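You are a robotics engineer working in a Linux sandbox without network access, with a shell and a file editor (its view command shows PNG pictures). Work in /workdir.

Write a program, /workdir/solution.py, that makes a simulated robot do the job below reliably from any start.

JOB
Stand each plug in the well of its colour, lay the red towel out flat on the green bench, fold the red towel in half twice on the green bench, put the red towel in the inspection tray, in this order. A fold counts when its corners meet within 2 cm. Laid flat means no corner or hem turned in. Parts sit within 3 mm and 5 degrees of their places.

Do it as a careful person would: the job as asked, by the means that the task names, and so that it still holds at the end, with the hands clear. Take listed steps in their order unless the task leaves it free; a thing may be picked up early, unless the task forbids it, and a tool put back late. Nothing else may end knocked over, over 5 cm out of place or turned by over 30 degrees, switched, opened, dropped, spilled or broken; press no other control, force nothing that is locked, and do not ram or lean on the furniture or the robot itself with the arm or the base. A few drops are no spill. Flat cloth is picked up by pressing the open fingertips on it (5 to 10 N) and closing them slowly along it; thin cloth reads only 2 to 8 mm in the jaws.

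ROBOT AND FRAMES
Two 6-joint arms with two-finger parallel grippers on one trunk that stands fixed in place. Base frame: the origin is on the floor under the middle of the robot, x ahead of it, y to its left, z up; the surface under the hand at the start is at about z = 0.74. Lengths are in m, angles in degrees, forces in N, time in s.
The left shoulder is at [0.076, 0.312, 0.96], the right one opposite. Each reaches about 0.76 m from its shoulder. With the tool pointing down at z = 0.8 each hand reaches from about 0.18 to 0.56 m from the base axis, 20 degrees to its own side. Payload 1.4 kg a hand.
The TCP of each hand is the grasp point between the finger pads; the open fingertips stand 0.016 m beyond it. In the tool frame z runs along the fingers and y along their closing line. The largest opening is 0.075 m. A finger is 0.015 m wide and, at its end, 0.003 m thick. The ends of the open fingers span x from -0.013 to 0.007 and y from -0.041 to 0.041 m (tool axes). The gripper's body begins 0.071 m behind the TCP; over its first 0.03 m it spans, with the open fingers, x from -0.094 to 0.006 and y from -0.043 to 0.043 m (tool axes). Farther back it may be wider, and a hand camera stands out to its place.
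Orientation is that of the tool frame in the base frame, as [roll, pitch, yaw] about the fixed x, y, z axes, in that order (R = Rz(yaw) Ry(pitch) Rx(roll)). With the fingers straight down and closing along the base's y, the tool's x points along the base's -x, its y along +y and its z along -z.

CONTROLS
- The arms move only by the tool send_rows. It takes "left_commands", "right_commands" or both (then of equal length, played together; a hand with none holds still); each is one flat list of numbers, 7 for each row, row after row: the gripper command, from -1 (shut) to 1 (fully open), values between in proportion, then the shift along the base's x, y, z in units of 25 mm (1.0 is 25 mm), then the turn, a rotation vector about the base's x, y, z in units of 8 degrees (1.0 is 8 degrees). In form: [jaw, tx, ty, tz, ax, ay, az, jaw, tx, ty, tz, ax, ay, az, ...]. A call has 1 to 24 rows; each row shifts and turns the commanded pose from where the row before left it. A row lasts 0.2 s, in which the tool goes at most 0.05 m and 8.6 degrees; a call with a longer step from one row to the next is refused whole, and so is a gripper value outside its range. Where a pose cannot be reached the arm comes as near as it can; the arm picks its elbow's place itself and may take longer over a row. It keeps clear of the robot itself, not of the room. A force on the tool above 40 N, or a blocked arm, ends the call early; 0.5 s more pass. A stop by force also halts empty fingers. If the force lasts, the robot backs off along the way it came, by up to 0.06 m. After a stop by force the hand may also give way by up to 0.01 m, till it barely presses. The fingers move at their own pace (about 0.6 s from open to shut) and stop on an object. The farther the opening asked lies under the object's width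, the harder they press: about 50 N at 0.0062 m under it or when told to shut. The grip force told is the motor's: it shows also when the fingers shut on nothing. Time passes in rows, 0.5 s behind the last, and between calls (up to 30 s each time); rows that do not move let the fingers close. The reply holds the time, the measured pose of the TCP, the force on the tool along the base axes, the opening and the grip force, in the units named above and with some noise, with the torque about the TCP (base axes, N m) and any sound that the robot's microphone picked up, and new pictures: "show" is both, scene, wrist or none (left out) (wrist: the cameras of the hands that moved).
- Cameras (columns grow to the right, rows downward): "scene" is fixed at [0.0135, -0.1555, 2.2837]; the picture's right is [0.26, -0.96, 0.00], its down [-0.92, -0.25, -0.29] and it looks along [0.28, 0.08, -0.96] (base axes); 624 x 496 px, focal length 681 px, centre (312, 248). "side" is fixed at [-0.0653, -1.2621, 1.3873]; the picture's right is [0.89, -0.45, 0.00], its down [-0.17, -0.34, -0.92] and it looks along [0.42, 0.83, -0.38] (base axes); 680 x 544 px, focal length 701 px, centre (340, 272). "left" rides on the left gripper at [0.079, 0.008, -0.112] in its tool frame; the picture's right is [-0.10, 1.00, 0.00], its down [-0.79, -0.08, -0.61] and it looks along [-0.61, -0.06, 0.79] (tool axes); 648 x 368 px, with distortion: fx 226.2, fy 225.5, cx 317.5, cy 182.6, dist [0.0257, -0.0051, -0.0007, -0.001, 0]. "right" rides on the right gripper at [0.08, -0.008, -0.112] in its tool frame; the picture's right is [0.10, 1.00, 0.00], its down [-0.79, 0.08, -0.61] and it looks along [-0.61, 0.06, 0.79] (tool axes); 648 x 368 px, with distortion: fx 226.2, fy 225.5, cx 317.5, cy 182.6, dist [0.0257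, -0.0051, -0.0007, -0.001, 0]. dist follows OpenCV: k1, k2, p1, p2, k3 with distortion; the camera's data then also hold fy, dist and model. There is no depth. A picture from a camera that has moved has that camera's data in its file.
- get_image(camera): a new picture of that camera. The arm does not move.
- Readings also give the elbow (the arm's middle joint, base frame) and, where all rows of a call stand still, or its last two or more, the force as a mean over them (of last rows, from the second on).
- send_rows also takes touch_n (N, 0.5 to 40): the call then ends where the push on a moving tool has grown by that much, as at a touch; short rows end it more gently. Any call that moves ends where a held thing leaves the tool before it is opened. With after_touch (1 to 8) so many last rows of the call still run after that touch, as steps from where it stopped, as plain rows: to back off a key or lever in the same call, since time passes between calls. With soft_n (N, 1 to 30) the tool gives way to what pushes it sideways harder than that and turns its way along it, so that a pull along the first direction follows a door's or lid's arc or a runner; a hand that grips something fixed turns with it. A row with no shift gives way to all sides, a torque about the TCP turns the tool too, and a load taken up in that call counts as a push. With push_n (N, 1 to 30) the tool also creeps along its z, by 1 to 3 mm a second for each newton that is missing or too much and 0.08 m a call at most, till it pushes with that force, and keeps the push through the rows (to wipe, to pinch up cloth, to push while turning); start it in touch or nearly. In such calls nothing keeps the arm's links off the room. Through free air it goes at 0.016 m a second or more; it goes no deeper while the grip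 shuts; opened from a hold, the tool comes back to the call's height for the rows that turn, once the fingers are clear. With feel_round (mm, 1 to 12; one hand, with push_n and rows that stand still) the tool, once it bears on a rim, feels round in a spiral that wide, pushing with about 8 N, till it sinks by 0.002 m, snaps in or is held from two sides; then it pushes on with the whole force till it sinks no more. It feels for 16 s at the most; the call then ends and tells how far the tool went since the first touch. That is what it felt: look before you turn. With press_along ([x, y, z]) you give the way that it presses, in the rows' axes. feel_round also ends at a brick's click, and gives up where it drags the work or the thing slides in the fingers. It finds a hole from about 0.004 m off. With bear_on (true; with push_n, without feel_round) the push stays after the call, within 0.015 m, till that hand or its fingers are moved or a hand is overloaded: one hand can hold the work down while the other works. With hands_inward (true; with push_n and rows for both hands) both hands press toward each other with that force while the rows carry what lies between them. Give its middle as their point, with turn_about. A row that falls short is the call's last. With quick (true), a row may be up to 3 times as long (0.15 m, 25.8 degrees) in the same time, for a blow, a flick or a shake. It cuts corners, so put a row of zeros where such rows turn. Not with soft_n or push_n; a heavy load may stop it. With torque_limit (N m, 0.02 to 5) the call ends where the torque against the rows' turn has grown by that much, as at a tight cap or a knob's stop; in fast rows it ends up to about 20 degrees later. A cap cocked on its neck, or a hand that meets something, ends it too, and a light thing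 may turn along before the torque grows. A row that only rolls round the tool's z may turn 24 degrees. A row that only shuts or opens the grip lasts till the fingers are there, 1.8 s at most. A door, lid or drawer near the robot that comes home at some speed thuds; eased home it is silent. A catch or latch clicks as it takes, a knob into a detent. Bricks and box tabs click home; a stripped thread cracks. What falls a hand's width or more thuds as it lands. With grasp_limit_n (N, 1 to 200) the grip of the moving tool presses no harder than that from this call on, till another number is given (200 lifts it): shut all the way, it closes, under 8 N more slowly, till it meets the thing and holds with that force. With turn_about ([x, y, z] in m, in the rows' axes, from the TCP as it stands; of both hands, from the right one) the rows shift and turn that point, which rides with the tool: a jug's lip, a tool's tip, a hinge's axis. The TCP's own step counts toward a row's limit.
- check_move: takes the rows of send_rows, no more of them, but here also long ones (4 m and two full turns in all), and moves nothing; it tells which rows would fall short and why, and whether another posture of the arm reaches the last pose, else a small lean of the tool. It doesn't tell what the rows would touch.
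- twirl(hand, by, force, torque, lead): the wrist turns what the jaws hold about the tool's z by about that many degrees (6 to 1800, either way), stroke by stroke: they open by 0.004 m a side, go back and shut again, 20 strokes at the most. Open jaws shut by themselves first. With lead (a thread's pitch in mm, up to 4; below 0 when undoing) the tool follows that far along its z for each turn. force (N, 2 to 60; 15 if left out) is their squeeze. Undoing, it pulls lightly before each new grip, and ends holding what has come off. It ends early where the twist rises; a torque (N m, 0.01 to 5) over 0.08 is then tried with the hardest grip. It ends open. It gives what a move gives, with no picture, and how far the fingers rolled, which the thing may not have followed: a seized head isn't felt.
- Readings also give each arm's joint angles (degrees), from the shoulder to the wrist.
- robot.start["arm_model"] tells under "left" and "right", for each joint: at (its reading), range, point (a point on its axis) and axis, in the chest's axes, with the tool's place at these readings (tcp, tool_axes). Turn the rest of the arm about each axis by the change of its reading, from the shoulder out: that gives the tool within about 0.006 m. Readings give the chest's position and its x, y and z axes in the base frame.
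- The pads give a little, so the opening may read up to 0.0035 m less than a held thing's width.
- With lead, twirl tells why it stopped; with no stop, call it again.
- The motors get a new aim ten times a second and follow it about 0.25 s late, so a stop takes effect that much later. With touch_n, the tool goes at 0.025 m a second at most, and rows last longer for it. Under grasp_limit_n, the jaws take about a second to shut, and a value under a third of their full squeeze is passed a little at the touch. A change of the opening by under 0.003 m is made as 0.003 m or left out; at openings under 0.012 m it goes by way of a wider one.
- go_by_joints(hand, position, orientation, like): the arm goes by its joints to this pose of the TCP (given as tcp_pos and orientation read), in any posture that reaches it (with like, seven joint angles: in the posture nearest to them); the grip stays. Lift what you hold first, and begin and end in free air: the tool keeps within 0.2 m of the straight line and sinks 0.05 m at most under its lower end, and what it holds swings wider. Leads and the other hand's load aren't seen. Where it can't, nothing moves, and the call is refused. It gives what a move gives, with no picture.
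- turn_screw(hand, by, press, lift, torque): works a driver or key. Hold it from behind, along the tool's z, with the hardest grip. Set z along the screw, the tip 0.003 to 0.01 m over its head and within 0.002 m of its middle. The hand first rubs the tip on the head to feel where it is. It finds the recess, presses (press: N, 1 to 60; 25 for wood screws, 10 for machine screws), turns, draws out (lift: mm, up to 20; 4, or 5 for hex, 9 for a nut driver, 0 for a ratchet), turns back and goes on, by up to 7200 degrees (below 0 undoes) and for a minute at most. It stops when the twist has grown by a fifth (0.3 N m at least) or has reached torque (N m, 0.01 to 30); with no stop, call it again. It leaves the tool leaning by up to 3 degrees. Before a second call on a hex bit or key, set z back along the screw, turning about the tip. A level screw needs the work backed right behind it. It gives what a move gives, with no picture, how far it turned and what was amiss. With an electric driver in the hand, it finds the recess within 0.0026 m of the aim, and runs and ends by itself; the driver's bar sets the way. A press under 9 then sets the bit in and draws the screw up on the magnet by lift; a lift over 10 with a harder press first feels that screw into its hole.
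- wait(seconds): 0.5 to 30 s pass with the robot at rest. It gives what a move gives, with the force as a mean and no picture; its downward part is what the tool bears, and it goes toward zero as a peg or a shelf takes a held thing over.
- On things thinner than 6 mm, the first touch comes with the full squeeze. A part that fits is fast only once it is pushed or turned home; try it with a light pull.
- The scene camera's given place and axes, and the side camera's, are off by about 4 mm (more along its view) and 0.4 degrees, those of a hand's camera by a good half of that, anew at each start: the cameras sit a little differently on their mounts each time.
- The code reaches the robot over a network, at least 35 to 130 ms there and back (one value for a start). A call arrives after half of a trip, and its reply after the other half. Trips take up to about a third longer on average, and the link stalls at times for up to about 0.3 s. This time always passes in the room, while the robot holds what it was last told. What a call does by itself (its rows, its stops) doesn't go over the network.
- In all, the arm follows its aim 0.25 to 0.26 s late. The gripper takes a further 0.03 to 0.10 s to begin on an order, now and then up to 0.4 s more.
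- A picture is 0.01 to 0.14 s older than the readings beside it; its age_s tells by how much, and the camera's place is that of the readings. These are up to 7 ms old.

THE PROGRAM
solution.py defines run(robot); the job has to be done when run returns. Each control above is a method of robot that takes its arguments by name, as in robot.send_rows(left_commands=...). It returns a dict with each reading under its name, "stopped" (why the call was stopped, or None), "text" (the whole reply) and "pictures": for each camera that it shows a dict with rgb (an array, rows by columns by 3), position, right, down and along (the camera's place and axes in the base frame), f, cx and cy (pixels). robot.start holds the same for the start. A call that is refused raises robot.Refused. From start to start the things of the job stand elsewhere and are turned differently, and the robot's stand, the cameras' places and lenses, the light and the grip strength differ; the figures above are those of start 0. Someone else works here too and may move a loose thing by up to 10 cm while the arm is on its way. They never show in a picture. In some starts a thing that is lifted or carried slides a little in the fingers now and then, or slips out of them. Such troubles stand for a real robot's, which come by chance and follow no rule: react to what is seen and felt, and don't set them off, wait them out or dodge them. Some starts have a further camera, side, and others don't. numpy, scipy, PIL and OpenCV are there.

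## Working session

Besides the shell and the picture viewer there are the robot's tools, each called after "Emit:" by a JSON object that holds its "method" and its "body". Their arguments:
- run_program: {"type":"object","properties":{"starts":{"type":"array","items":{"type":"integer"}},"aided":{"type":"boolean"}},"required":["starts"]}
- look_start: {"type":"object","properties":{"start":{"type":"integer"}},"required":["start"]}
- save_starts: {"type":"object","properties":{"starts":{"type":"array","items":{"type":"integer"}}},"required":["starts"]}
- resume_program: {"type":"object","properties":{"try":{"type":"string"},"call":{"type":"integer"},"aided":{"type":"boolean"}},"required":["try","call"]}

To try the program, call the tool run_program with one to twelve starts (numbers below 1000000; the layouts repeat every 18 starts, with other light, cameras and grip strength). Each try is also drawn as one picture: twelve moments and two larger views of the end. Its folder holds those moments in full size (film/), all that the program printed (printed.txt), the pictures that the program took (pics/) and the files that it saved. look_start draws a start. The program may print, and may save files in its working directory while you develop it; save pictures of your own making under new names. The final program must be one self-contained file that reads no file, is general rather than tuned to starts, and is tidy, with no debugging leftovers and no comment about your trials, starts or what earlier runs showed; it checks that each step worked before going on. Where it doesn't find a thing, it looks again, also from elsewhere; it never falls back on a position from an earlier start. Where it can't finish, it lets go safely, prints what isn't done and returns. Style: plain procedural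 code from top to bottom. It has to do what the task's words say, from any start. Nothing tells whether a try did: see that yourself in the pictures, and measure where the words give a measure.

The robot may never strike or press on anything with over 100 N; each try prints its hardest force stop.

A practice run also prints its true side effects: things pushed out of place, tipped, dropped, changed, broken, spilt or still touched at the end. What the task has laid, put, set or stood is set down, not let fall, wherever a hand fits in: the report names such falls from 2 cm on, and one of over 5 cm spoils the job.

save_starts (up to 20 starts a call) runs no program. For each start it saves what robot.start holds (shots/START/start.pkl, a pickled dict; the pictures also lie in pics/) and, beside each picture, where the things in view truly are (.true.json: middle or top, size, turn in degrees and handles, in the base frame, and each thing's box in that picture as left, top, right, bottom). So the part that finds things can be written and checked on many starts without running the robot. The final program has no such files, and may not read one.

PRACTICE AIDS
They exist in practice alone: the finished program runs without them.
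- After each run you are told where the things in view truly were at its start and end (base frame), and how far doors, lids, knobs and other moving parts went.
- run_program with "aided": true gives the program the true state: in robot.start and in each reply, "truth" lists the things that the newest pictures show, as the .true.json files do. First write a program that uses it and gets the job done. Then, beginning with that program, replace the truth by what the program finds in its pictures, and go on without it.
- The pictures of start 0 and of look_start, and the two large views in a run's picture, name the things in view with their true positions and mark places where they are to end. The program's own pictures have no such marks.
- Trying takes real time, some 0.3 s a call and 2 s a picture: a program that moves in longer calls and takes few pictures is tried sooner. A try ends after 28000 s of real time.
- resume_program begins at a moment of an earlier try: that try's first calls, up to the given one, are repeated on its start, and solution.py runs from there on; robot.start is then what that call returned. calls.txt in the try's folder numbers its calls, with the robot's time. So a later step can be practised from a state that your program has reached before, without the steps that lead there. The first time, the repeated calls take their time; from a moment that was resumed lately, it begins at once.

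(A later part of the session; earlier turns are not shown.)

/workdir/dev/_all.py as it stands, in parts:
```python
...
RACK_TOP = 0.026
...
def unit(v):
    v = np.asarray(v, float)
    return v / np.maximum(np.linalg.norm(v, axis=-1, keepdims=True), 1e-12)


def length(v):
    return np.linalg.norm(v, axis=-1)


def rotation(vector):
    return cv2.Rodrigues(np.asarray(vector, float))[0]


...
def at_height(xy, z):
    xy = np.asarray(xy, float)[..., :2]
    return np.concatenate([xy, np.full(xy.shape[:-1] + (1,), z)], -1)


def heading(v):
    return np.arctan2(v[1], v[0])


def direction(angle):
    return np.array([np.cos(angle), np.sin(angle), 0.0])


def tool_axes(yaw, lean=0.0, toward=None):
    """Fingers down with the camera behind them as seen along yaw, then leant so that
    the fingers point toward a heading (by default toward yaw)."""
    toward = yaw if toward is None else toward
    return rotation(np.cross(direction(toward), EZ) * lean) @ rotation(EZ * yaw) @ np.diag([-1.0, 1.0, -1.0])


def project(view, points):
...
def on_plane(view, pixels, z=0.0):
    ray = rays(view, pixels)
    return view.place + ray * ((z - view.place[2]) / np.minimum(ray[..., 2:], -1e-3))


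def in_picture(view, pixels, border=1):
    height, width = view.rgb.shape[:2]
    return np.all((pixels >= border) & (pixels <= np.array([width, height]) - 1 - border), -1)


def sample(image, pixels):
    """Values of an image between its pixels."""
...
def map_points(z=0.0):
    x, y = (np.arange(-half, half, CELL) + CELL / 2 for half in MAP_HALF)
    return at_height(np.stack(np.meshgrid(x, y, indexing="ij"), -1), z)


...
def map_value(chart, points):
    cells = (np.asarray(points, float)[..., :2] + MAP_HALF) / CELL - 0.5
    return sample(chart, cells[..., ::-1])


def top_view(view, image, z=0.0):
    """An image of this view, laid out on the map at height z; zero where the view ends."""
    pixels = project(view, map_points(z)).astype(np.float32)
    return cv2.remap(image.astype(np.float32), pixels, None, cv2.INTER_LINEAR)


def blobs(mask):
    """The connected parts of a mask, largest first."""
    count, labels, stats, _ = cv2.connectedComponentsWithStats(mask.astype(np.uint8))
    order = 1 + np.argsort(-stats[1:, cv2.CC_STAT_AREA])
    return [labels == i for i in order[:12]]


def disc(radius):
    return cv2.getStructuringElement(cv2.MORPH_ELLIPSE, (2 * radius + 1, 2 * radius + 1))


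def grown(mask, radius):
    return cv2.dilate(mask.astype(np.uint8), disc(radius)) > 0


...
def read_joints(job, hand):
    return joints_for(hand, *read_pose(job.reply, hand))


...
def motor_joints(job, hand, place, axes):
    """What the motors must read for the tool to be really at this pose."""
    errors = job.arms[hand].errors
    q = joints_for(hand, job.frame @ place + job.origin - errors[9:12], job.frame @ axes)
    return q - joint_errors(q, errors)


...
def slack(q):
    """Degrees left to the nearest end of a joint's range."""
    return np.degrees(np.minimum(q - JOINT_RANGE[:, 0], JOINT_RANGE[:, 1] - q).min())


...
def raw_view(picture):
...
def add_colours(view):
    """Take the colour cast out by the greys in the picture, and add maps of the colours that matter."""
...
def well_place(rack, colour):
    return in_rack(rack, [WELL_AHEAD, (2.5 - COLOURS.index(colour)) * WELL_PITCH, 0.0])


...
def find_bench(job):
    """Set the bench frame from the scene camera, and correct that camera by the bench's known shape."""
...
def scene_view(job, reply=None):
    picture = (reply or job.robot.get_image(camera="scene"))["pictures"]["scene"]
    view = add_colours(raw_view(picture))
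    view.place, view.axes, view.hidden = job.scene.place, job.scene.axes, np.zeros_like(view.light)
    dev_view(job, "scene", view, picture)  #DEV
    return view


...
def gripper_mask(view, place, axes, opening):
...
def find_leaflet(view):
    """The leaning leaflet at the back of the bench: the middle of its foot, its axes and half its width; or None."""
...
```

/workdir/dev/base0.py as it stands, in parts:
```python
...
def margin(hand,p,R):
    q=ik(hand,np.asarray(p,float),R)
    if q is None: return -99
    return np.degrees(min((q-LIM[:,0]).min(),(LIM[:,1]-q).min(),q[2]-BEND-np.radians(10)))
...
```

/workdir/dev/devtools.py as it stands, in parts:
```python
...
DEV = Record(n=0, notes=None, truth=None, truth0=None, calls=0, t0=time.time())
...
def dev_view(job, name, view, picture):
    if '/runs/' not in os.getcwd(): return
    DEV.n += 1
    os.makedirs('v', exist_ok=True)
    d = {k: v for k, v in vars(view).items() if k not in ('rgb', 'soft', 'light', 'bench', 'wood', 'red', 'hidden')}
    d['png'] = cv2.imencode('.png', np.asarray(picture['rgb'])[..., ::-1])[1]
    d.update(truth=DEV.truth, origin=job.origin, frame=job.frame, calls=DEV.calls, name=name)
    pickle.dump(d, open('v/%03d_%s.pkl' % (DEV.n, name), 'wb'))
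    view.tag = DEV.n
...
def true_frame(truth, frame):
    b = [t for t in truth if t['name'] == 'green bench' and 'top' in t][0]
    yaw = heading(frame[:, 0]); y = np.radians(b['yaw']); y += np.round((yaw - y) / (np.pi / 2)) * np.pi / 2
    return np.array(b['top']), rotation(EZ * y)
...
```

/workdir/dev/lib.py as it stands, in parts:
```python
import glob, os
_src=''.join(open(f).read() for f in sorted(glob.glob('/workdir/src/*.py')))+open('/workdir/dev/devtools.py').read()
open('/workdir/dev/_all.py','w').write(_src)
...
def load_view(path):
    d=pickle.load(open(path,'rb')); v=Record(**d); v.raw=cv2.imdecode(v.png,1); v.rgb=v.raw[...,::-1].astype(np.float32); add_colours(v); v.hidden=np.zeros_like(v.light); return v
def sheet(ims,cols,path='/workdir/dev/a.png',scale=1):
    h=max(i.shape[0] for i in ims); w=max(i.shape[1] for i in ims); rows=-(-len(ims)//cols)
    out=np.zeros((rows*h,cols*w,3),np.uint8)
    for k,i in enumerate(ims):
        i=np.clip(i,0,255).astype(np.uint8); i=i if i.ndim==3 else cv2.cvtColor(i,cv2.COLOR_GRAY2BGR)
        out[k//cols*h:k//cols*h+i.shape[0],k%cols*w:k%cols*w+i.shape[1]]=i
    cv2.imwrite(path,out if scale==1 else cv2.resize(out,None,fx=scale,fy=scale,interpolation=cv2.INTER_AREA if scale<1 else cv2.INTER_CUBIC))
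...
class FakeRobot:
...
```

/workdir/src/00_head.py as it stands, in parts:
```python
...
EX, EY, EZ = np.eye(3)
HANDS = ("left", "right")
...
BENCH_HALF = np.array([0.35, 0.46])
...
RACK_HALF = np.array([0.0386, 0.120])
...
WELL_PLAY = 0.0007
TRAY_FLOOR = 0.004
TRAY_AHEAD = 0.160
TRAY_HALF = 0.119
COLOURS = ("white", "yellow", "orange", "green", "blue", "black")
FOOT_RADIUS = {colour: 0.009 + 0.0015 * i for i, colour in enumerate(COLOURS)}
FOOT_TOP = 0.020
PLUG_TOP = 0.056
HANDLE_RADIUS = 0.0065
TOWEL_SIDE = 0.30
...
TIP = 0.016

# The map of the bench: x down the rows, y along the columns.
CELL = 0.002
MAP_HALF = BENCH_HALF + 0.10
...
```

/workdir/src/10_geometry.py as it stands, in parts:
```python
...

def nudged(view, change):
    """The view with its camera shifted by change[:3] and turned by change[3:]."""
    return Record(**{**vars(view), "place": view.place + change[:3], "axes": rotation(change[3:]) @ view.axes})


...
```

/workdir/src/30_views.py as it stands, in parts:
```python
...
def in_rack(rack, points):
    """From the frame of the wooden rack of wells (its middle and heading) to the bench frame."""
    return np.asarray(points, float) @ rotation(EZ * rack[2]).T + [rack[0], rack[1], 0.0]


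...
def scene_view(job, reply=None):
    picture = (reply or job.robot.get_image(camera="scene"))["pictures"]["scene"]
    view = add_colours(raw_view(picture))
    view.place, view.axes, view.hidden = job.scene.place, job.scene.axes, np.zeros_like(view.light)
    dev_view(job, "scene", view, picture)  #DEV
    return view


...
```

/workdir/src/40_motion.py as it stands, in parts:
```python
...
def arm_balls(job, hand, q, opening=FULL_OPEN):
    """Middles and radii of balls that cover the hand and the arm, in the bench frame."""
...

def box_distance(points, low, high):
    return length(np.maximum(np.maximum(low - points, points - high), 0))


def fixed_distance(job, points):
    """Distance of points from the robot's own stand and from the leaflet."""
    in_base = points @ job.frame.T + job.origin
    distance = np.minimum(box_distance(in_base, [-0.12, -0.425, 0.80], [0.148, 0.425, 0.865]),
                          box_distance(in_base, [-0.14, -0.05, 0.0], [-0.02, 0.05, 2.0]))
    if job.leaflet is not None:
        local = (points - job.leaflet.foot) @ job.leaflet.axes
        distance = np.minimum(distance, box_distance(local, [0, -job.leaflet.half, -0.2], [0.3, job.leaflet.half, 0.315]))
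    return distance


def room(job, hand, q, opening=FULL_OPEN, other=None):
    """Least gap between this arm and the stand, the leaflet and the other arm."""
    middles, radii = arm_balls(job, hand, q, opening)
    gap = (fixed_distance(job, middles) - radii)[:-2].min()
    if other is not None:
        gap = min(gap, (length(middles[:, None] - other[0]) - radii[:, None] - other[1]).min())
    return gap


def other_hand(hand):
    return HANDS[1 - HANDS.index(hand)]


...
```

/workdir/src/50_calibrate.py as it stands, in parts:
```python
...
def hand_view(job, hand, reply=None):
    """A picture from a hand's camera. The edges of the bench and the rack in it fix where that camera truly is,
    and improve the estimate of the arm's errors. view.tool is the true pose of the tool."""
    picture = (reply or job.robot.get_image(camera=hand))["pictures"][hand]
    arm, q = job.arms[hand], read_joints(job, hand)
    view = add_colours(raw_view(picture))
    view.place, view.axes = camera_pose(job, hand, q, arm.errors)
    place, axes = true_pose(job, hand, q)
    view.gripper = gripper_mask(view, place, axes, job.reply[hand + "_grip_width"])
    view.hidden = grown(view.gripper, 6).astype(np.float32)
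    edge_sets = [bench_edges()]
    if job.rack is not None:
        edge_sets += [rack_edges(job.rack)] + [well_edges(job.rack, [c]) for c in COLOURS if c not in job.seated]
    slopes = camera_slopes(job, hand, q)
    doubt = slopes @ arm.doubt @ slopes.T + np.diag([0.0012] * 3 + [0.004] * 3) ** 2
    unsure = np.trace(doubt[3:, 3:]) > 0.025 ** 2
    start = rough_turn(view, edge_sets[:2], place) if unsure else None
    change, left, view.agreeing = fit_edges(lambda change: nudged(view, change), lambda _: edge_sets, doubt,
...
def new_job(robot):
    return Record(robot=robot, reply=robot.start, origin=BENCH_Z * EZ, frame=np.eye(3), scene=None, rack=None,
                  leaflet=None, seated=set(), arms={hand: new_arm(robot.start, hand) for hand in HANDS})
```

```bash
cd /workdir; cat > src/55_handles.py <<'E'


# ---------------------------------------------------------------- seeing the plugs

def ramp(values, zero, one):
    return np.clip((values - zero) / (one - zero), 0, 1)


def handle_shades(view):
    """For each colour, how much each pixel looks like the handle of that plug."""
    red, green, blue = np.moveaxis(view.soft, -1, 0) / (3 * view.light + 12)
    on_bench = view.bench > 0.6
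    bright = view.light / (np.median(view.light[on_bench]) if on_bench.sum() > 500 else 120.0)
    greenness = np.median((green - (red + blue) / 2)[on_bench]) if on_bench.sum() > 500 else 0.1
    grey = ramp(np.maximum(np.abs(green - red), np.abs(red - blue) * 0.6), 0.065, 0.025)
    warm = (green - blue) / np.maximum(red - blue, 0.02)
    return {"white": grey * ramp(bright, 0.75, 1.1),
            "yellow": ramp(red - blue, 0.12, 0.24) * ramp(warm, 0.52, 0.66) * ramp(warm, 1.3, 1.0),
            "orange": ramp(red - blue, 0.12, 0.26) * ramp(warm, 0.10, 0.24) * ramp(warm, 0.62, 0.50),
            "green": ramp(green - (red + blue) / 2, greenness + 0.02, greenness + 0.09),
            "blue": ramp(blue - red, 0.04, 0.16) * ramp(blue - green, -0.02, 0.05),
            "black": ramp(bright, 0.80, 0.45) * ramp(length(np.stack([green - red, green - blue], -1)), 0.09, 0.04)}


def handle_scores(view, shade, feet, ups):
    """How well handles of plugs with these feet (middles of their undersides) and axes fit a map of their colour:
    just inside their outline and over their middle, against just outside it."""
    feet, ups = np.broadcast_arrays(feet, ups)
    sight = feet + 0.045 * ups - view.place
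    blur = max(0.0012, 1.1 * length(sight).mean() / view.focal[0])
    side = unit(np.cross(ups, sight))
    fore = np.cross(side, ups)
    fore = fore * -np.sign(np.sum(fore * sight, 1) * np.sum(ups * sight, 1))[:, None]
    arc = np.linspace(0, np.pi, 9)
    heights = np.linspace(0.034, PLUG_TOP - 0.003, 5)
    outline = np.vstack([np.stack([np.cos(arc), np.sin(arc), np.full(9, PLUG_TOP - 0.0005)], 1)]
                        + [[[way, 0, z] for z in heights] for way in (-1, 1)])
    middle = np.array([[0, -0.6, z] for z in (0.026, 0.032, 0.038, 0.044, 0.050, PLUG_TOP)])

    def shade_at(points, radius):
        local = points * [radius, radius, 1]
        pixels = project(view, feet[:, None] + np.einsum("pk,knc->npc", local, np.stack([side, fore, ups])))
        seen = in_picture(view, pixels) & (sample(view.hidden, pixels) < 0.5)
        return sample(shade, pixels), seen

    (inside, seen_in), (outside, seen_out) = shade_at(outline, HANDLE_RADIUS - blur), shade_at(outline, HANDLE_RADIUS + blur)
    far, seen_far = shade_at(outline, HANDLE_RADIUS + 2 * blur + 0.001)
    body, seen_body = shade_at(middle, HANDLE_RADIUS)
    seen = seen_in & seen_out
    rim = np.sum((inside - (outside + np.where(seen_far, far, outside)) / 2) * seen, 1) / np.maximum(seen.sum(1), 14)
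    return rim * (0.4 + 0.6 * np.sum(body * seen_body, 1) / np.maximum(seen_body.sum(1), 4))


def fit_plug(view, shade, colour, near, span, lying=False):
    """The best fit of a standing or a lying plug whose handle is within span of a place: score, foot and axis."""
    grid = at_height(np.stack(np.meshgrid(*[np.arange(-3, 4) / 3] * 2), -1).reshape(-1, 2), 0.0)
    turns = np.radians(np.arange(0, 360, 20) if lying else [0.0])
    while True:
        ups = np.repeat([direction(turn) if lying else EZ for turn in turns], len(grid), 0)
        middles = np.tile(near + span * grid, (len(turns), 1))
        feet = at_height(middles, FOOT_RADIUS[colour]) - GRIP_HEIGHT * ups if lying else middles
        scores = handle_scores(view, shade, feet, ups)
        best = np.argmax(scores)
        if span < 0.0008:
            return Record(score=scores[best], foot=feet[best], up=ups[best], lying=lying)
        near, span = middles[best], span / 3
        turns = heading(ups[best]) + np.array([-1, -0.5, 0, 0.5, 1]) * 50 * span if lying else turns


def loose_place(job, foot):
    """Whether a plug could stand or lie here: on the bench or in the tray, but not on the rack or the leaflet."""
    in_wood = np.all(np.abs((foot - at_height(job.rack, 0.0)) @ rotation(EZ * job.rack[2]))[:2] < RACK_HALF + 0.012)
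    return np.all(np.abs(foot[:2]) < BENCH_HALF) and not in_wood and leaflet_distance(job, at_height(foot, 0.02)) > 0


def plugs_in(job, view, colours, lying=False):
    """The best fit in this view for each of the plugs of these colours, where there is any."""
    shades, found = handle_shades(view), {}
    for colour in sorted(colours, key=lambda colour: colour in ("white", "black")):
        mask = (shades[colour] > 0.5) & (view.hidden < 0.5)
        depth = cv2.distanceTransform(mask.astype(np.uint8), cv2.DIST_L2, 3)
        peaks = np.argwhere((depth > 0) & (depth == cv2.dilate(depth, disc(3))))
        places = on_plane(view, peaks[:, ::-1], FOOT_RADIUS[colour] if lying else 0.048) if len(peaks) else np.zeros((0, 3))
        size = depth[tuple(peaks.T)] * ((places - view.place) @ view.axes[:, 2]) / view.focal[0] / HANDLE_RADIUS
        tried, fits = [], []
        for index in np.argsort(np.abs(size - 1)):
            place = at_height(places[index], 0.0)
            if not 0.4 < size[index] < 2.2 or len(tried) == 10:
                continue
            if loose_place(job, place) and all(length(place - other) > 0.008 for other in tried):
                tried.append(place)
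                fits.append(fit_plug(view, shades[colour], colour, place, 0.012, lying))
        fits = [fit for fit in fits if fit.score > 0.25 and all(length(fit.foot - other.foot) > 0.024 or fit.score > other.score + 0.2
                                                               for other in found.values())]
        if fits:
            found[colour] = max(fits, key=lambda fit: fit.score)
    return found
E
python3 - <<'E'
s=open('/workdir/src/00_head.py').read()
s=s.replace("HANDLE_RADIUS = 0.0065","HANDLE_RADIUS = 0.0075\nGRIP_HEIGHT = 0.044")
open('/workdir/src/00_head.py','w').write(s)
s=open('/workdir/src/40_motion.py').read()
old=s[s.index("def fixed_distance"):s.index("def room(")]
new='''def leaflet_distance(job, points):
    if job.leaflet is None:
        return np.ones(np.shape(points)[:-1])
    local = (points - job.leaflet.foot) @ job.leaflet.axes
    return box_distance(local, [0, -job.leaflet.half, -0.2], [0.3, job.leaflet.half, 0.315])


def fixed_distance(job, points):
    """Distance of points from the robot's own stand and from the leaflet."""
    in_base = points @ job.frame.T + job.origin
    return np.min([box_distance(in_base, [-0.12, -0.425, 0.80], [0.148, 0.425, 0.865]),
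                   box_distance(in_base, [-0.14, -0.05, 0.0], [-0.02, 0.05, 2.0]), leaflet_distance(job, points)], 0)


'''
open('/workdir/src/40_motion.py','w').write(s.replace(old,new))
E
cd dev; cat > mkset.py <<'E'
from lib import *
data,TH,g=pickle.load(open('fits.pkl','rb'))
S=[]
def truth_of(tr,frame):
    o,f=true_frame(tr,frame); return o,f,{c:at_height((np.array([t for t in tr if t['name'].startswith(c+' set')][0]['centre'])-o)@f,0) for c in COLOURS}
def pack(v,rgb,job,T,name):
    d={k:getattr(v,k) for k in ('place','axes','focal','centre','dist')}; d['png']=cv2.imencode('.png',np.asarray(rgb)[...,::-1])[1]; d['hid']=cv2.imencode('.png',(v.hidden>0).astype(np.uint8))[1]
    S.append((d,job.rack,None if job.leaflet is None else vars(job.leaflet),T,name))
J={}
for st in range(18):
    d=pickle.load(open(f'../shots/{st}/start.pkl','rb')); tr=json.load(open(f'../shots/{st}/pics/000_scene.true.json'))['things']
    job=Record(robot=FakeRobot(d['pictures'])); find_bench(job); v=scene_view(job); job.leaflet=find_leaflet(v); job.rack=np.array([-0.261,-0.29,0]); J[st]=job
    o,f,T=truth_of(tr,job.frame); pack(v,d['pictures']['scene']['rgb'],job,T,f'scene{st}')
for st in [0,3,9]:
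    log=pickle.load(open(f'../runs/003_start{st}/log.pkl','rb')); o,f,T=truth_of(log[0]['truth'],J[st].frame)
    pics=[r['pictures']['left'] for r in log[1:] if 'left' in r['pictures']]
    for k,(pic,ob) in enumerate(zip(pics,data[(st,'left')])):
        v0=raw_view(pic); v0.light=v0.rgb[...,0]; hid=grown(gripper_mask(v0,*ob['pose'],0.075),6)
        v=raw_view({**pic,**ob['cam']}); v.place=(v.place-o)@f; v.axes=f.T@v.axes; v.hidden=hid; pack(v,pic['rgb'],J[st],T,f'w{st}_{k}')
    del log
pickle.dump(S,open('set.pkl','wb')); print(len(S))
E
python3 mkset.py
cat > t13.py <<'E'
from lib import *
import time
S=pickle.load(open('set.pkl','rb')); t0=time.time(); E={'s':[],'w':[]}
for d,rack,leaf,T,name in S:
    v=Record(**d); v.raw=cv2.imdecode(v.png,1); v.rgb=v.raw[...,::-1].astype(np.float32); add_colours(v); v.hidden=cv2.imdecode(v.hid,0).astype(np.float32)
    job=Record(rack=rack,leaflet=leaf and Record(**leaf))
    F=plugs_in(job,v,COLOURS); out=[]
    for c in COLOURS:
        u=project(v,at_height(T[c],0.05)); vis=in_picture(v,u,8) and sample(v.hidden,u)<0.5 and (T[c]-v.place)@v.axes[:,2]>0.02
        if c in F:
            e=length(F[c].foot-T[c])
            if e<0.015: E[name[0]].append((e*1000,F[c].score,length(T[c]-v.place),COLOURS.index(c)))
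            else: out.append('%s WRONG %.2f vis%d'%(c,F[c].score,vis))
        elif vis: out.append('%s miss d%.2f'%(c,length(T[c]-v.place)))
    if out: print(name,out)
for k in E:
    e=np.array(E[k]); print(k,len(e),np.percentile(e[:,0],[50,90,100]),[np.percentile(e[e[:,3]==i,1],[0,50]) for i in range(6)])
e=np.array(E['w']); print('near',np.percentile(e[e[:,2]<0.28,0],[50,90,100]))
print((time.time()-t0)/len(S))
E
python3 t13.py | head -c 5000
```

```text
102
scene0 ['black WRONG 0.65 vis1']
scene1 ['white WRONG 0.79 vis1', 'black WRONG 0.65 vis1']
scene3 ['black WRONG 0.92 vis1']
scene4 ['black WRONG 0.73 vis1']
scene5 ['black WRONG 0.73 vis1']
scene6 ['black WRONG 0.65 vis1']
scene7 ['white WRONG 0.73 vis1']
scene8 ['white WRONG 0.39 vis1', 'black WRONG 0.71 vis1']
scene9 ['white WRONG 0.43 vis1', 'black WRONG 0.55 vis1']
scene10 ['black WRONG 0.69 vis1']
scene11 ['green miss d1.54', 'black WRONG 0.85 vis1']
scene12 ['white WRONG 0.32 vis1', 'black WRONG 0.92 vis1']
scene14 ['black WRONG 0.52 vis1']
scene16 ['blue miss d1.21']
scene17 ['white WRONG 0.31 vis1', 'black WRONG 0.55 vis1']
w0_0 ['white WRONG 0.35 vis0', 'green WRONG 0.25 vis0']
w0_1 ['white WRONG 0.32 vis0']
w0_2 ['white WRONG 0.38 vis0', 'green miss d0.27', 'black WRONG 0.33 vis0']
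w0_3 ['black WRONG 0.27 vis0']
w0_4 ['black miss d0.28']
w0_8 ['white WRONG 0.28 vis0']
w0_10 ['white WRONG 0.44 vis0']
w0_11 ['white WRONG 0.33 vis0']
w0_12 ['black miss d0.35']
w0_14 ['white WRONG 0.35 vis0', 'black WRONG 0.53 vis0']
w0_15 ['white WRONG 0.43 vis0', 'black WRONG 0.37 vis0']
w0_16 ['white WRONG 0.54 vis0', 'black WRONG 0.44 vis0']
w0_19 ['black miss d0.39']
w0_20 ['white WRONG 0.53 vis0', 'black WRONG 0.53 vis0']
w0_22 ['black miss d0.37']
w0_24 ['white WRONG 0.46 vis0']
w0_25 ['white WRONG 0.46 vis0', 'black WRONG 0.33 vis0']
w0_26 ['black WRONG 0.34 vis0']
w3_0 ['white WRONG 0.36 vis0']
w3_2 ['white WRONG 0.42 vis0']
w3_3 ['white WRONG 0.25 vis0', 'black WRONG 0.30 vis0']
w3_5 ['white WRONG 0.37 vis0', 'yellow WRONG 0.51 vis0', 'black WRONG 0.47 vis1']
w3_6 ['white WRONG 0.37 vis0']
w3_7 ['white WRONG 0.40 vis0']
w3_8 ['white WRONG 0.26 vis0']
w3_9 ['white WRONG 0.65 vis0']
w3_10 ['white WRONG 0.36 vis0']
w3_12 ['black miss d0.36']
w3_13 ['white WRONG 0.65 vis1', 'black WRONG 0.32 vis0']
w3_14 ['white WRONG 0.38 vis0']
w3_18 ['orange miss d0.54']
w3_22 ['green WRONG 0.34 vis0', 'black WRONG 0.29 vis1']
w3_27 ['white WRONG 0.46 vis1']
w9_1 ['yellow WRONG 0.72 vis0']
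w9_4 ['white WRONG 0.43 vis0', 'black miss d0.40']
w9_5 ['orange WRONG 0.40 vis0']
w9_6 ['white WRONG 0.32 vis0']
w9_10 ['white WRONG 0.41 vis0']
w9_12 ['white WRONG 0.45 vis0', 'black miss d0.44']
w9_13 ['black WRONG 0.59 vis0']
w9_15 ['white WRONG 0.46 vis0', 'black miss d0.42']
w9_18 ['white WRONG 0.40 vis0']
w9_19 ['white WRONG 0.39 vis0']
w9_22 ['black WRONG 0.30 vis0']
w9_23 ['black miss d0.31']
w9_25 ['black WRONG 0.29 vis0']
s 87 [1.847 3.438 4.221] [array([0.81, 0.94]), array([0.577, 0.942]), array([0.914, 0.969]), array([0.28 , 0.946]), array([0.924, 0.949]), array([0.651, 0.774])]
w 206 [ 2.746 10.981 14.008] [array([0.634, 0.944]), array([0.434, 0.964]), array([0.535, 0.969]), array([0.4  , 0.944]), array([0.317, 0.96 ]), array([0.433, 0.719])]
near [ 2.865  9.239 13.543]
0.1275856798770381
```

```bash
cd /workdir/dev; cat > t14.py <<'E'
from lib import *
S=pickle.load(open('set.pkl','rb')); ims=[]
def tile(v,p,txt):
    x,y=np.round(project(v,at_height(p,0.045))).astype(int); pad=cv2.copyMakeBorder(v.raw,40,40,40,40,cv2.BORDER_CONSTANT); x=np.clip(x,-15,v.raw.shape[1]+15); y=np.clip(y,-15,v.raw.shape[0]+15)
    im=cv2.resize(pad[y+16:y+64,x+16:x+64],None,fx=2.5,fy=2.5,interpolation=cv2.INTER_CUBIC); cv2.putText(im,txt,(1,10),0,0.38,(255,0,255),1); ims.append(im)
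for d,rack,leaf,T,name in S:
    v=Record(**d); v.raw=cv2.imdecode(v.png,1); v.rgb=v.raw[...,::-1].astype(np.float32); add_colours(v); v.hidden=cv2.imdecode(v.hid,0).astype(np.float32)
    job=Record(rack=rack,leaflet=leaf and Record(**leaf))
    F=plugs_in(job,v,COLOURS)
    for c in COLOURS:
        u=project(v,at_height(T[c],0.05)); vis=in_picture(v,u,8) and sample(v.hidden,u)<0.5 and (T[c]-v.place)@v.axes[:,2]>0.02
        if c in F and length(F[c].foot-T[c])>0.015 and F[c].score>0.4: tile(v,F[c].foot,'W %s %s %.2f'%(name[-5:],c[:3],F[c].score))
        if vis and (c not in F or length(F[c].foot-T[c])>0.015) and name[0]=='w': tile(v,T[c],'M %s %s'%(name,c[:3]))
print(len(ims)); sheet(ims[:66],11)
E
python3 t14.py
```

```text
53
```

View /workdir/dev/a.png

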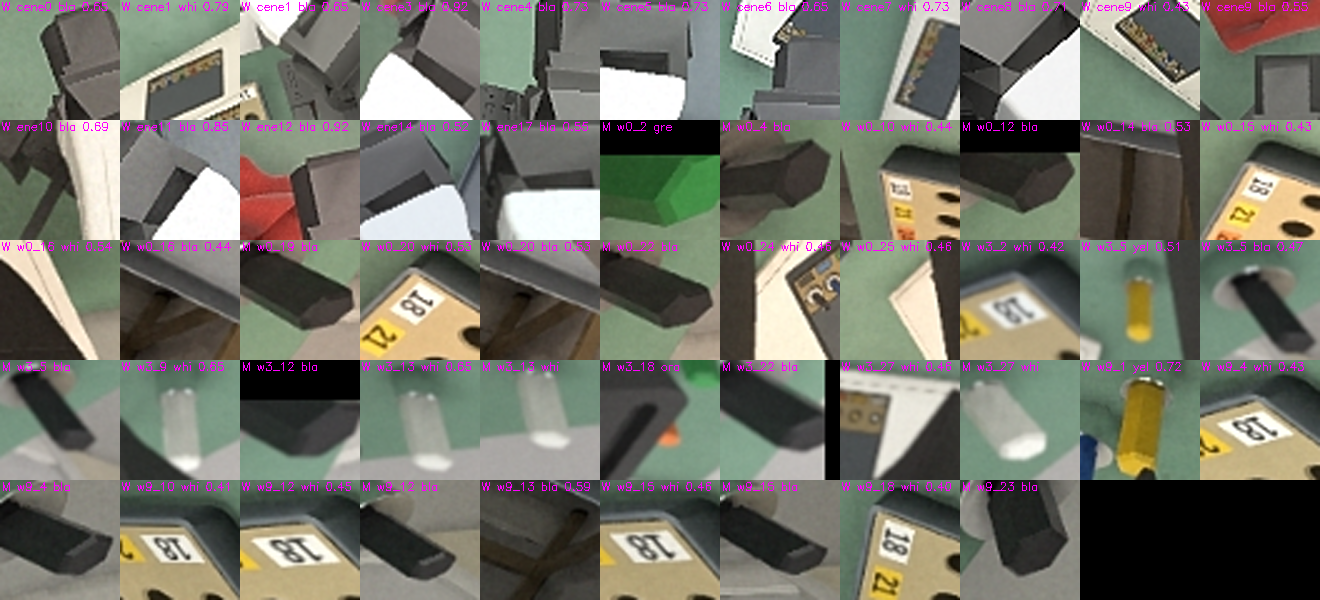

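```bash
cd /workdir; python3 - <<'E'
s=open('src/55_handles.py').read()
old=s[s.index("def loose_place"):]
new='''def printed_mask(job, view):
    """Where the view shows the rack and the leaflet, whose print looks like plugs."""
    corners = np.array([[-1, -1], [-1, 1], [1, 1], [1, -1]])
    shapes = [in_rack(job.rack, at_height(corners * (RACK_HALF + 0.004), RACK_TOP))]
    if job.leaflet is not None:
        face = np.array([[0, y * job.leaflet.half, 0.155 * (1 + z)] for y, z in corners])
        shapes.append(job.leaflet.foot + face @ job.leaflet.axes.T)
    mask = np.zeros(view.light.shape, bool)
    for shape in shapes:
        mask |= shape_mask(view, shape)
    return mask


def plugs_in(job, view, colours, lying=False):
    """The best fit in this view for each of the plugs of these colours, where there is any."""
    shades, found = handle_shades(view), {}
    usable = (view.hidden < 0.5) & ~printed_mask(job, view)
    for colour in sorted(colours, key=lambda colour: colour in ("white", "black")):
        depth = cv2.distanceTransform((shades[colour] > 0.5).astype(np.uint8), cv2.DIST_L2, 3)
        peaks = np.argwhere(usable & (depth > 0) & (depth == cv2.dilate(depth, disc(3))))
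        if len(peaks) == 0:
            continue
        places = on_plane(view, peaks[:, ::-1], FOOT_RADIUS[colour] if lying else 0.045)
        size = depth[tuple(peaks.T)] * ((places - view.place) @ view.axes[:, 2]) / view.focal[0] / HANDLE_RADIUS
        likely = (size > 0.4) & (size < 2.5) & np.all(np.abs(places[:, :2]) < BENCH_HALF + 0.02, 1)
        tried = []
        for place in at_height(places[likely], 0.0)[np.argsort(np.abs(size[likely] - 1))]:
            if len(tried) < 10 and all(length(place - other) > 0.008 for other in tried):
                tried.append(place)
        fits = [fit_plug(view, shades[colour], colour, place, 0.015, lying) for place in tried]
        fits = [fit for fit in fits if fit.score > 0.3 and np.all(np.abs(fit.foot[:2]) < BENCH_HALF + 0.005)
                and all(length(fit.foot - other.foot) > 0.024 or fit.score > other.score + 0.2 for other in found.values())]
        if fits:
            found[colour] = max(fits, key=lambda fit: fit.score)
    return found
'''
s=s.replace(old,new).replace("ramp(bright, 0.75, 1.1)","ramp(bright, 0.6, 0.95)").replace("ramp(bright, 0.80, 0.45)","ramp(bright, 0.85, 0.5)")
open('src/55_handles.py','w').write(s)
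s=open('src/10_geometry.py').read()
s=s.replace('''def nudged(view''','''def shape_mask(view, corners):
    """The pixels that a convex shape covers."""
    points = np.vstack([np.linspace(a, b, 12) for a, b in itertools.combinations(corners, 2)])
    points = points[unit(points - view.place) @ view.axes[:, 2] > 0.45]
    mask = np.zeros(view.light.shape, np.uint8)
    if len(points) > 2:
        cv2.fillConvexPoly(mask, cv2.convexHull(np.round(project(view, points)).astype(np.int32)), 1)
    return mask > 0


def nudged(view''')
open('src/10_geometry.py','w').write(s)
s=open('src/40_motion.py').read()
s=s.replace('''def box_distance(''','''def arm_mask(job, view, hand):
    """The pixels of a view that an arm may cover."""
    mask = np.zeros(view.light.shape, np.uint8)
    for middle, radius in zip(*arm_balls(job, hand, read_joints(job, hand), job.reply[hand + "_grip_width"])):
        depth = (middle - view.place) @ view.axes[:, 2]
        if depth > 0.4 * length(middle - view.place):
            size = view.focal[0] * (1.15 * radius + 0.006) * length(middle - view.place) / depth ** 2
            cv2.circle(mask, tuple(np.round(project(view, middle)).astype(int).tolist()), int(size), 1, -1)
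    return mask > 0


def box_distance(''')
open('src/40_motion.py','w').write(s)
s=open('src/30_views.py').read()
s=s.replace('''    view.place, view.axes, view.hidden = job.scene.place, job.scene.axes, np.zeros_like(view.light)
''','''    view.place, view.axes = job.scene.place, job.scene.axes
    view.hidden = (arm_mask(job, view, "left") | arm_mask(job, view, "right")).astype(np.float32)
''')
open('src/30_views.py','w').write(s)
s=open('src/50_calibrate.py').read()
s=s.replace("view.hidden = grown(view.gripper, 6).astype(np.float32)","view.hidden = (grown(view.gripper, 4) | arm_mask(job, view, other_hand(hand))).astype(np.float32)")
open('src/50_calibrate.py','w').write(s)
s=open('dev/mkset.py').read()
s=s.replace("job=Record(robot=FakeRobot(d['pictures']));","job=new_job(Record(start=d)); job.robot=FakeRobot(d['pictures']);")
open('dev/mkset.py','w').write(s)
s=open('dev/devtools.py').read()
s=s.replace("    d.update(truth=","    d['hid'] = cv2.imencode('.png', (view.hidden > 0.5).astype(np.uint8))[1]; d.pop('gripper', None); d.update(rack=job.rack, leaflet=job.leaflet and vars(job.leaflet), truth0=DEV.truth0)\n    d.update(truth=")
open('dev/devtools.py','w').write(s)
s=open('dev/lib.py').read()
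s=s.replace("v.hidden=np.zeros_like(v.light); return v","v.hidden=cv2.imdecode(v.hid,0).astype(np.float32) if 'hid' in d else np.zeros_like(v.light); v.job=Record(rack=d.get('rack'),leaflet=d.get('leaflet') and Record(**d['leaflet']),frame=v.frame,origin=v.origin); return v")
open('dev/lib.py','w').write(s)
E
cd dev; python3 mkset.py; python3 t13.py | head -c 3500; python3 t14.py
```

```text
102
scene0 ['black WRONG 0.81 vis1']
scene2 ['black miss d1.29']
scene3 ['black WRONG 0.58 vis1']
scene6 ['black miss d1.30']
scene7 ['black WRONG 0.45 vis1']
scene8 ['black miss d1.24']
scene9 ['black WRONG 0.62 vis1']
scene11 ['green miss d1.54']
scene12 ['black WRONG 0.72 vis1']
scene16 ['green miss d1.21', 'blue miss d1.21']
w0_2 ['black WRONG 0.37 vis0']
w0_3 ['black WRONG 0.33 vis0']
w0_4 ['black miss d0.28']
w0_7 ['black miss d0.43']
w0_10 ['white WRONG 0.43 vis0']
w0_11 ['white WRONG 0.34 vis0']
w0_12 ['black miss d0.35']
w0_15 ['black WRONG 0.40 vis0']
w0_16 ['black WRONG 0.47 vis0']
w0_19 ['black miss d0.39']
w0_20 ['black WRONG 0.56 vis0']
w0_22 ['black miss d0.37']
w0_24 ['black WRONG 0.57 vis0']
w0_25 ['black WRONG 0.35 vis0']
w0_26 ['white WRONG 0.52 vis0']
w3_3 ['white WRONG 0.36 vis0', 'black WRONG 0.35 vis0']
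w3_5 ['yellow WRONG 0.51 vis0', 'black miss d0.43']
w3_6 ['white WRONG 0.33 vis0']
w3_9 ['white WRONG 0.66 vis0']
w3_12 ['black miss d0.36']
w3_13 ['white WRONG 0.65 vis1']
w3_18 ['orange miss d0.54']
w3_22 ['green WRONG 0.34 vis0', 'black WRONG 0.31 vis1']
w3_24 ['black WRONG 0.52 vis0']
w9_1 ['yellow WRONG 0.72 vis0']
w9_4 ['white WRONG 0.43 vis0', 'black miss d0.40']
w9_5 ['orange WRONG 0.38 vis0']
w9_8 ['black WRONG 0.37 vis0']
w9_12 ['black miss d0.44']
w9_15 ['black miss d0.42']
w9_18 ['black WRONG 0.39 vis0']
w9_22 ['black WRONG 0.32 vis0']
w9_23 ['black miss d0.31']
w9_24 ['black WRONG 0.32 vis0']
s 97 [1.917 3.506 4.775] [array([0.689, 0.906]), array([0.58 , 0.942]), array([0.915, 0.969]), array([0.809, 0.947]), array([0.923, 0.949]), array([0.634, 0.787])]
w 206 [ 2.737 10.62  13.918] [array([0.629, 0.938]), array([0.434, 0.964]), array([0.5  , 0.969]), array([0.4  , 0.941]), array([0.356, 0.962]), array([0.441, 0.787])]
near [ 2.722  9.342 13.304]
0.10750441925198424
31
```

View /workdir/dev/a.png

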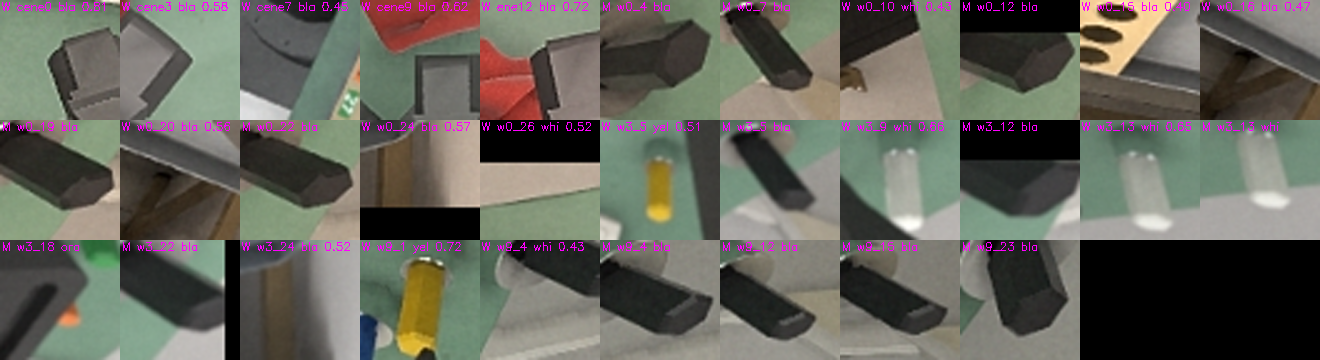

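```bash
cd /workdir; sed -i 's/(1.15 \* radius + 0.006)/(1.15 * radius + 0.015)/' src/40_motion.py
cat > src/60_plugs.py <<'E'


# ---------------------------------------------------------------- choosing how to hold a plug

def gripper_points(opening):
    """Points all over the fingers, the gripper's body and the camera, in the tool frame."""
    points = []
    for z in np.linspace(TIP, -0.064, 15):
        back, thick = np.interp(z, [-0.064, TIP], [-0.094, -0.010]), np.interp(z, [-0.064, TIP], [0.027, 0.003])
        points += [[x, side * (opening / 2 + y), z] for x in np.linspace(back, 0.006, 2 + int(-back / 0.006))
                   for y in (0, thick) for side in (-1, 1)]
    points += [[x, y, z] for x in np.linspace(-0.094, 0.006, 9) for y in np.linspace(-0.048, 0.048, 9) for z in (-0.066, -0.10)]
    points += [[x, y, z] for x in (0.06, 0.085, 0.105) for y in (-0.025, 0, 0.025) for z in (-0.095, -0.135)]
    return np.array(points)


def height_chart(job, margin, without=None):
    """Heights of the hard things on the map, each made wider by a margin."""
    points = map_points()
    local = (points - at_height(job.rack, 0.0)) @ rotation(EZ * job.rack[2])
    from_floor = np.abs(local[..., :2] - [TRAY_AHEAD, 0]).max(-1)
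    chart = np.where(from_floor < TRAY_HALF - margin, TRAY_FLOOR, (from_floor < TRAY_HALF + 0.008 + margin) * RACK_TOP)
    chart[np.all(np.abs(local[..., :2]) < RACK_HALF + 0.008 + margin, -1)] = RACK_TOP
    for colour, plug in job.plugs.items():
        if colour != without:
            for along, radius in ((FOOT_TOP, FOOT_RADIUS[colour]), (GRIP_HEIGHT, 0.008), (PLUG_TOP, 0.008)):
                middle = plug.foot + (along - 0.008 * plug.lying) * plug.up
                cell = np.round((middle[:2] + MAP_HALF) / CELL).astype(int)
                near = np.s_[max(cell[0] - 20, 0):cell[0] + 20, max(cell[1] - 20, 0):cell[1] + 20]
                covered = length(points[near][..., :2] - middle[:2]) < radius + margin
                chart[near] = np.maximum(chart[near], covered * (middle[2] + radius * plug.lying))
    return chart.astype(np.float32)


def surroundings(job, without):
    """Height charts of what the gripper must not touch, and of what it had better not."""
    towel = np.minimum(2.5 * CELL * ndimage.distance_transform_edt(job.towel_map) + 0.015, 0.07) * job.towel_map
    return Record(hard=height_chart(job, 0.003, without), points=gripper_points(PLUG_OPENING),
                  soft=np.maximum(height_chart(job, 0.012, without), towel).astype(np.float32))


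def pose_cost(job, around, hand, place, axes):
    """How awkward it is to come straight down to this pose; infinite if it cannot be done."""
    low, high = (motor_joints(job, hand, place + rise * EZ, axes) for rise in (0.0, CARRY_RISE))
    spare = min(slack(low), slack(high))
    if spare < 2:
        return np.inf
    gap = min(room(job, hand, low, PLUG_OPENING), room(job, hand, high, PLUG_OPENING))
    points = place + around.points @ axes.T
    if gap < 0.004 or np.min(points[:, 2] - map_value(around.hard, points)) < 0.001:
        return np.inf
    brushed = np.maximum(map_value(around.soft, points) - points[:, 2], 0)
    return (3 * ramp(spare, 15, 2) + 3 * ramp(gap, 0.03, 0.004) + 12 * np.sqrt(brushed.sum())
            + abs(low[4]) + 0.3 * abs(low[5]))


def grip_place(foot, up, axes):
    """Where the TCP goes to hold a plug by its handle, a little way onto the pads."""
    across = unit(np.cross(axes[:, 1], up))
    return foot + GRIP_HEIGHT * up + 0.002 * across * np.sign(across @ axes[:, 0])


def upright_holds(job, around, foot, choices, yaws=range(0, 360, 15)):
    """For each choice of hand and lean, the best way to hold a plug that stands here."""
    holds = {}
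    for hand, lean in choices:
        for yaw in yaws:
            axes = tool_axes(np.radians(yaw), np.radians(lean))
            cost = pose_cost(job, around, hand, grip_place(foot, EZ, axes), axes) + abs(lean) / 30
            if cost < (holds[hand, lean].cost if (hand, lean) in holds else np.inf):
                holds[hand, lean] = Record(cost=cost, hand=hand, axes=axes, foot=foot)
    return holds


def free_spots(job, around):
    """Places on the bench with room for a plug and the fingers, those near the wells first."""
    points = map_points()
    taken = (around.soft > 0) | np.any(np.abs(points[..., :2]) > BENCH_HALF - 0.02, -1) | (leaflet_distance(job, points) < 0.05)
    spots = points[::20, ::20][ndimage.distance_transform_edt(~taken)[::20, ::20] * CELL > 0.035]
    return spots[np.argsort(length(spots[:, :2] - job.rack[:2] - [0.10, 0.15]))]


def plan_plug(job, colour):
    """How to take this plug and where to stand it: in its well if one hold will do for both, else on the bench
    where another hold can take it on. None if there is no way."""
    around, plug = surroundings(job, colour), job.plugs[colour]
    choices = list(itertools.product(HANDS, (0, 12, 24, 36, 46, 54, -15, -30)))
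    takes = upright_holds(job, around, plug.foot, choices)
    seats = upright_holds(job, around, well_place(job.rack, colour) + WELL_FLOOR * EZ, choices)
    plans = [Record(cost=takes[way].cost + seats[way].cost, take=takes[way], put=seats[way], last=True)
             for way in takes if way in seats]
    if takes and seats and min([plan.cost for plan in plans] + [np.inf]) > RELAY_COST + min(t.cost for t in takes.values()) + 2:
        best_takes, best_seats = (sorted(holds, key=lambda way: holds[way].cost)[:3] for holds in (takes, seats))
        for spot in free_spots(job, around)[:60:2]:
            there = upright_holds(job, around, spot, set(best_takes + best_seats), range(0, 360, 30))
            onward = min([there[way].cost + seats[way].cost for way in best_seats if way in there] + [np.inf])
            plans += [Record(cost=takes[way].cost + there[way].cost + onward + RELAY_COST, take=takes[way],
                             put=there[way], last=False) for way in best_takes if way in there and onward < np.inf]
    return min(plans, key=lambda plan: plan.cost, default=None)
E
python3 - <<'E'
s=open('/workdir/src/00_head.py').read()
s=s.replace("GRIP_HEIGHT = 0.044\n","").replace("TRAY_FLOOR = 0.004","WELL_FLOOR = 0.004\nTRAY_FLOOR = 0.004")
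s=s.replace("# The map of the bench","""# Handling the plugs.
GRIP_HEIGHT = 0.045
PLUG_OPENING = 0.030
CARRY_RISE = 0.09
RELAY_COST = 3.0

# The map of the bench""")
open('/workdir/src/00_head.py','w').write(s)
s=open('/workdir/src/50_calibrate.py').read()
s=s.replace("leaflet=None, seated=set(),","leaflet=None, plugs={}, seated=set(), towel_map=None,\n                 ")
open('/workdir/src/50_calibrate.py','w').write(s)
E
cd dev; cat > t15.py <<'E'
from lib import *
import time
for st in [int(a) for a in sys.argv[1:]] or range(18):
    d=pickle.load(open(f'../shots/{st}/start.pkl','rb')); tr=json.load(open(f'../shots/{st}/pics/000_scene.true.json'))['things']
    job=new_job(Record(start=d)); job.robot=FakeRobot(d['pictures']); find_bench(job); v=scene_view(job); job.leaflet=find_leaflet(v); job.rack=np.array([-0.261,-0.29,0])
    o,f=true_frame(tr,job.frame); job.towel_map=blobs(top_view(v,v.red,0.02)>0.5)[0]
    job.plugs={c:Record(foot=at_height((np.array([t for t in tr if t['name'].startswith(c+' set')][0]['centre'])-o)@f,0),up=EZ,lying=False) for c in COLOURS}
    out=[]; t0=time.time()
    for c in COLOURS:
        p=plan_plug(job,c)
        desc=lambda h:'%s%d/%d'%(h.hand[0],round(np.degrees(heading(h.axes[:,1]))-90+180)%360-180,round(np.degrees(np.arcsin(-h.axes[2,0]))))
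        out.append(c[:3]+' NONE' if p is None else '%s %.0f %s>%s%s'%(c[:3],p.cost,desc(p.take),desc(p.put),'' if p.last else '@%.2f,%.2f'%tuple(p.put.foot[:2])))
    print(st,' | '.join(out),round(time.time()-t0))
E
python3 t15.py 2>&1| head -c 6000
```

```text
0 whi 3 l45/36>l-60/36 | yel 3 l0/46>l-75/46 | ora 3 l0/46>l-75/46 | gre 3 r75/24>r-60/24 | blu 3 l-15/0>l-60/0@-0.29,0.00 | bla 3 l15/0>l-60/0@-0.29,0.00 3
1 whi 5 l105/36>l-60/36 | yel 3 l0/36>l-75/36 | ora 4 r60/36>r-60/36 | gre 4 l-15/12>l-60/12@-0.21,-0.08 | blu 7 l0/46>l-30/46@-0.17,-0.08 | bla 3 l15/0>l-60/0@-0.21,0.00 4
2 whi 5 l-75/54>l-75/54 | yel 1 r60/12>r-45/12 | ora 4 l-15/12>l-60/12@-0.25,0.00 | gre 3 r15/36>r-60/36 | blu 5 l0/36>l-60/36@-0.25,0.00 | bla 5 r90/46>r-60/46 3
3 whi 3 l0/36>l-60/36 | yel 3 l-15/36>l-60/36 | ora 3 l15/46>l-75/46 | gre 5 l0/24>l-60/24@-0.25,-0.08 | blu 3 l45/0>l-90/0@-0.25,-0.04 | bla 3 l15/0>l-90/0@-0.25,-0.04 4
4 whi 3 r45/36>r-15/36 | yel 4 r45/46>r-30/46 | ora 7 l-15/54>l-60/54@-0.25,-0.04 | gre 3 r15/46>r-30/46 | blu 7 l-15/54>l-60/54@-0.25,-0.04 | bla 1 r60/12>r-45/12 3
5 whi 3 r75/36>r-15/36 | yel 2 r60/24>r-30/24 | ora 3 r45/46>r-30/46 | gre 3 r45/36>r-30/36 | blu 4 r60/54>r-45/54 | bla 2 r60/24>r-45/24 2
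6 whi 3 l0/36>l-90/36 | yel 4 l0/46>l-90/46 | ora 4 l0/54>l-90/54 | gre 4 r45/46>r-90/46 | blu 4 l-60/0>l-30/0@-0.21,0.00 | bla 4 r45/36>r-90/36 2
7 whi 4 l15/54>l-60/54 | yel 1 l15/12>l-60/12 | ora 2 l15/24>l-60/24 | gre 3 l30/36>l-60/36 | blu 3 l15/36>l-60/36 | bla 4 l60/46>l-60/46 2
8 whi 4 l-15/46>l-60/46 | yel 4 l0/54>l-60/54 | ora 5 l0/24>l-60/24@-0.25,-0.08 | gre 6 l0/46>l-60/46@-0.25,-0.08 | blu 6 r75/46>r-30/46 | bla 3 r75/46>r-30/46 3
9 whi 2 l0/24>l-60/24 | yel 2 l-15/36>l-60/36 | ora 3 r60/36>r30/36 | gre 3 l-15/46>l-60/46 | blu 5 l-15/24>l-60/24@-0.29,-0.08 | bla 3 l30/0>l-60/0@-0.29,-0.04 3
10 whi 2 l0/24>l-60/24 | yel 3 l15/36>l-60/36 | ora 5 l90/12>l-60/12@-0.29,-0.08 | gre 3 l15/46>l-60/46 | blu 5 r75/54>r-45/54 | bla 3 l15/0>l-60/0@-0.25,-0.04 3
11 whi 3 l0/36>l-60/36 | yel 3 l15/46>l-60/46 | ora 4 l0/54>l-60/54 | gre 1 r165/0>r-15/0 | blu 4 l15/0>l-150/0@-0.25,-0.04 | bla 4 l-60/0>l-150/0@-0.25,-0.04 3
12 whi 4 r60/46>r-30/46 | yel 4 l-15/54>l-60/54 | ora 5 r45/54>r30/54 | gre 3 l-15/0>l0/0@-0.25,0.04 | blu 6 l0/36>l-60/36@-0.29,-0.08 | bla 16 r45/24>r-30/24 3
13 whi 3 l0/46>l-60/46 | yel 3 l-15/36>l-75/36 | ora 4 l15/46>l-75/46 | gre 3 l0/0>l-60/0@-0.29,0.00 | blu 3 l45/0>l-60/0@-0.29,0.00 | bla 3 l0/0>l-60/0@-0.29,0.00 4
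14 whi 2 l15/24>l-60/24 | yel 0 l15/0>l-60/0 | ora NONE | gre 1 l30/12>l-60/12 | blu 2 l30/24>l-60/24 | bla 2 l45/24>l-60/24 2
15 whi NONE | yel 11 r45/54>r30/54@-0.21,0.20 | ora 4 r-165/-15>r-45/-15 | gre 3 r90/24>r-120/24 | blu 4 r75/12>r-105/12 | bla 3 r60/24>r-90/24 2
16 whi 3 r45/36>r0/36 | yel 4 l0/54>l-60/54 | ora 2 r60/24>r-15/24 | gre 3 l-45/0>l-60/0@-0.29,0.08 | blu 6 l-15/36>l-60/36@-0.29,-0.08 | bla 3 r45/24>r-30/24 3
17 whi 5 l0/24>l-60/24@-0.29,-0.04 | yel 3 r60/36>r-15/36 | ora 6 l-15/36>l-60/36@-0.29,-0.04 | gre 3 r60/46>r-15/46 | blu 6 l-15/46>l-60/46@-0.29,-0.04 | bla 2 r45/24>r-30/24 4
```

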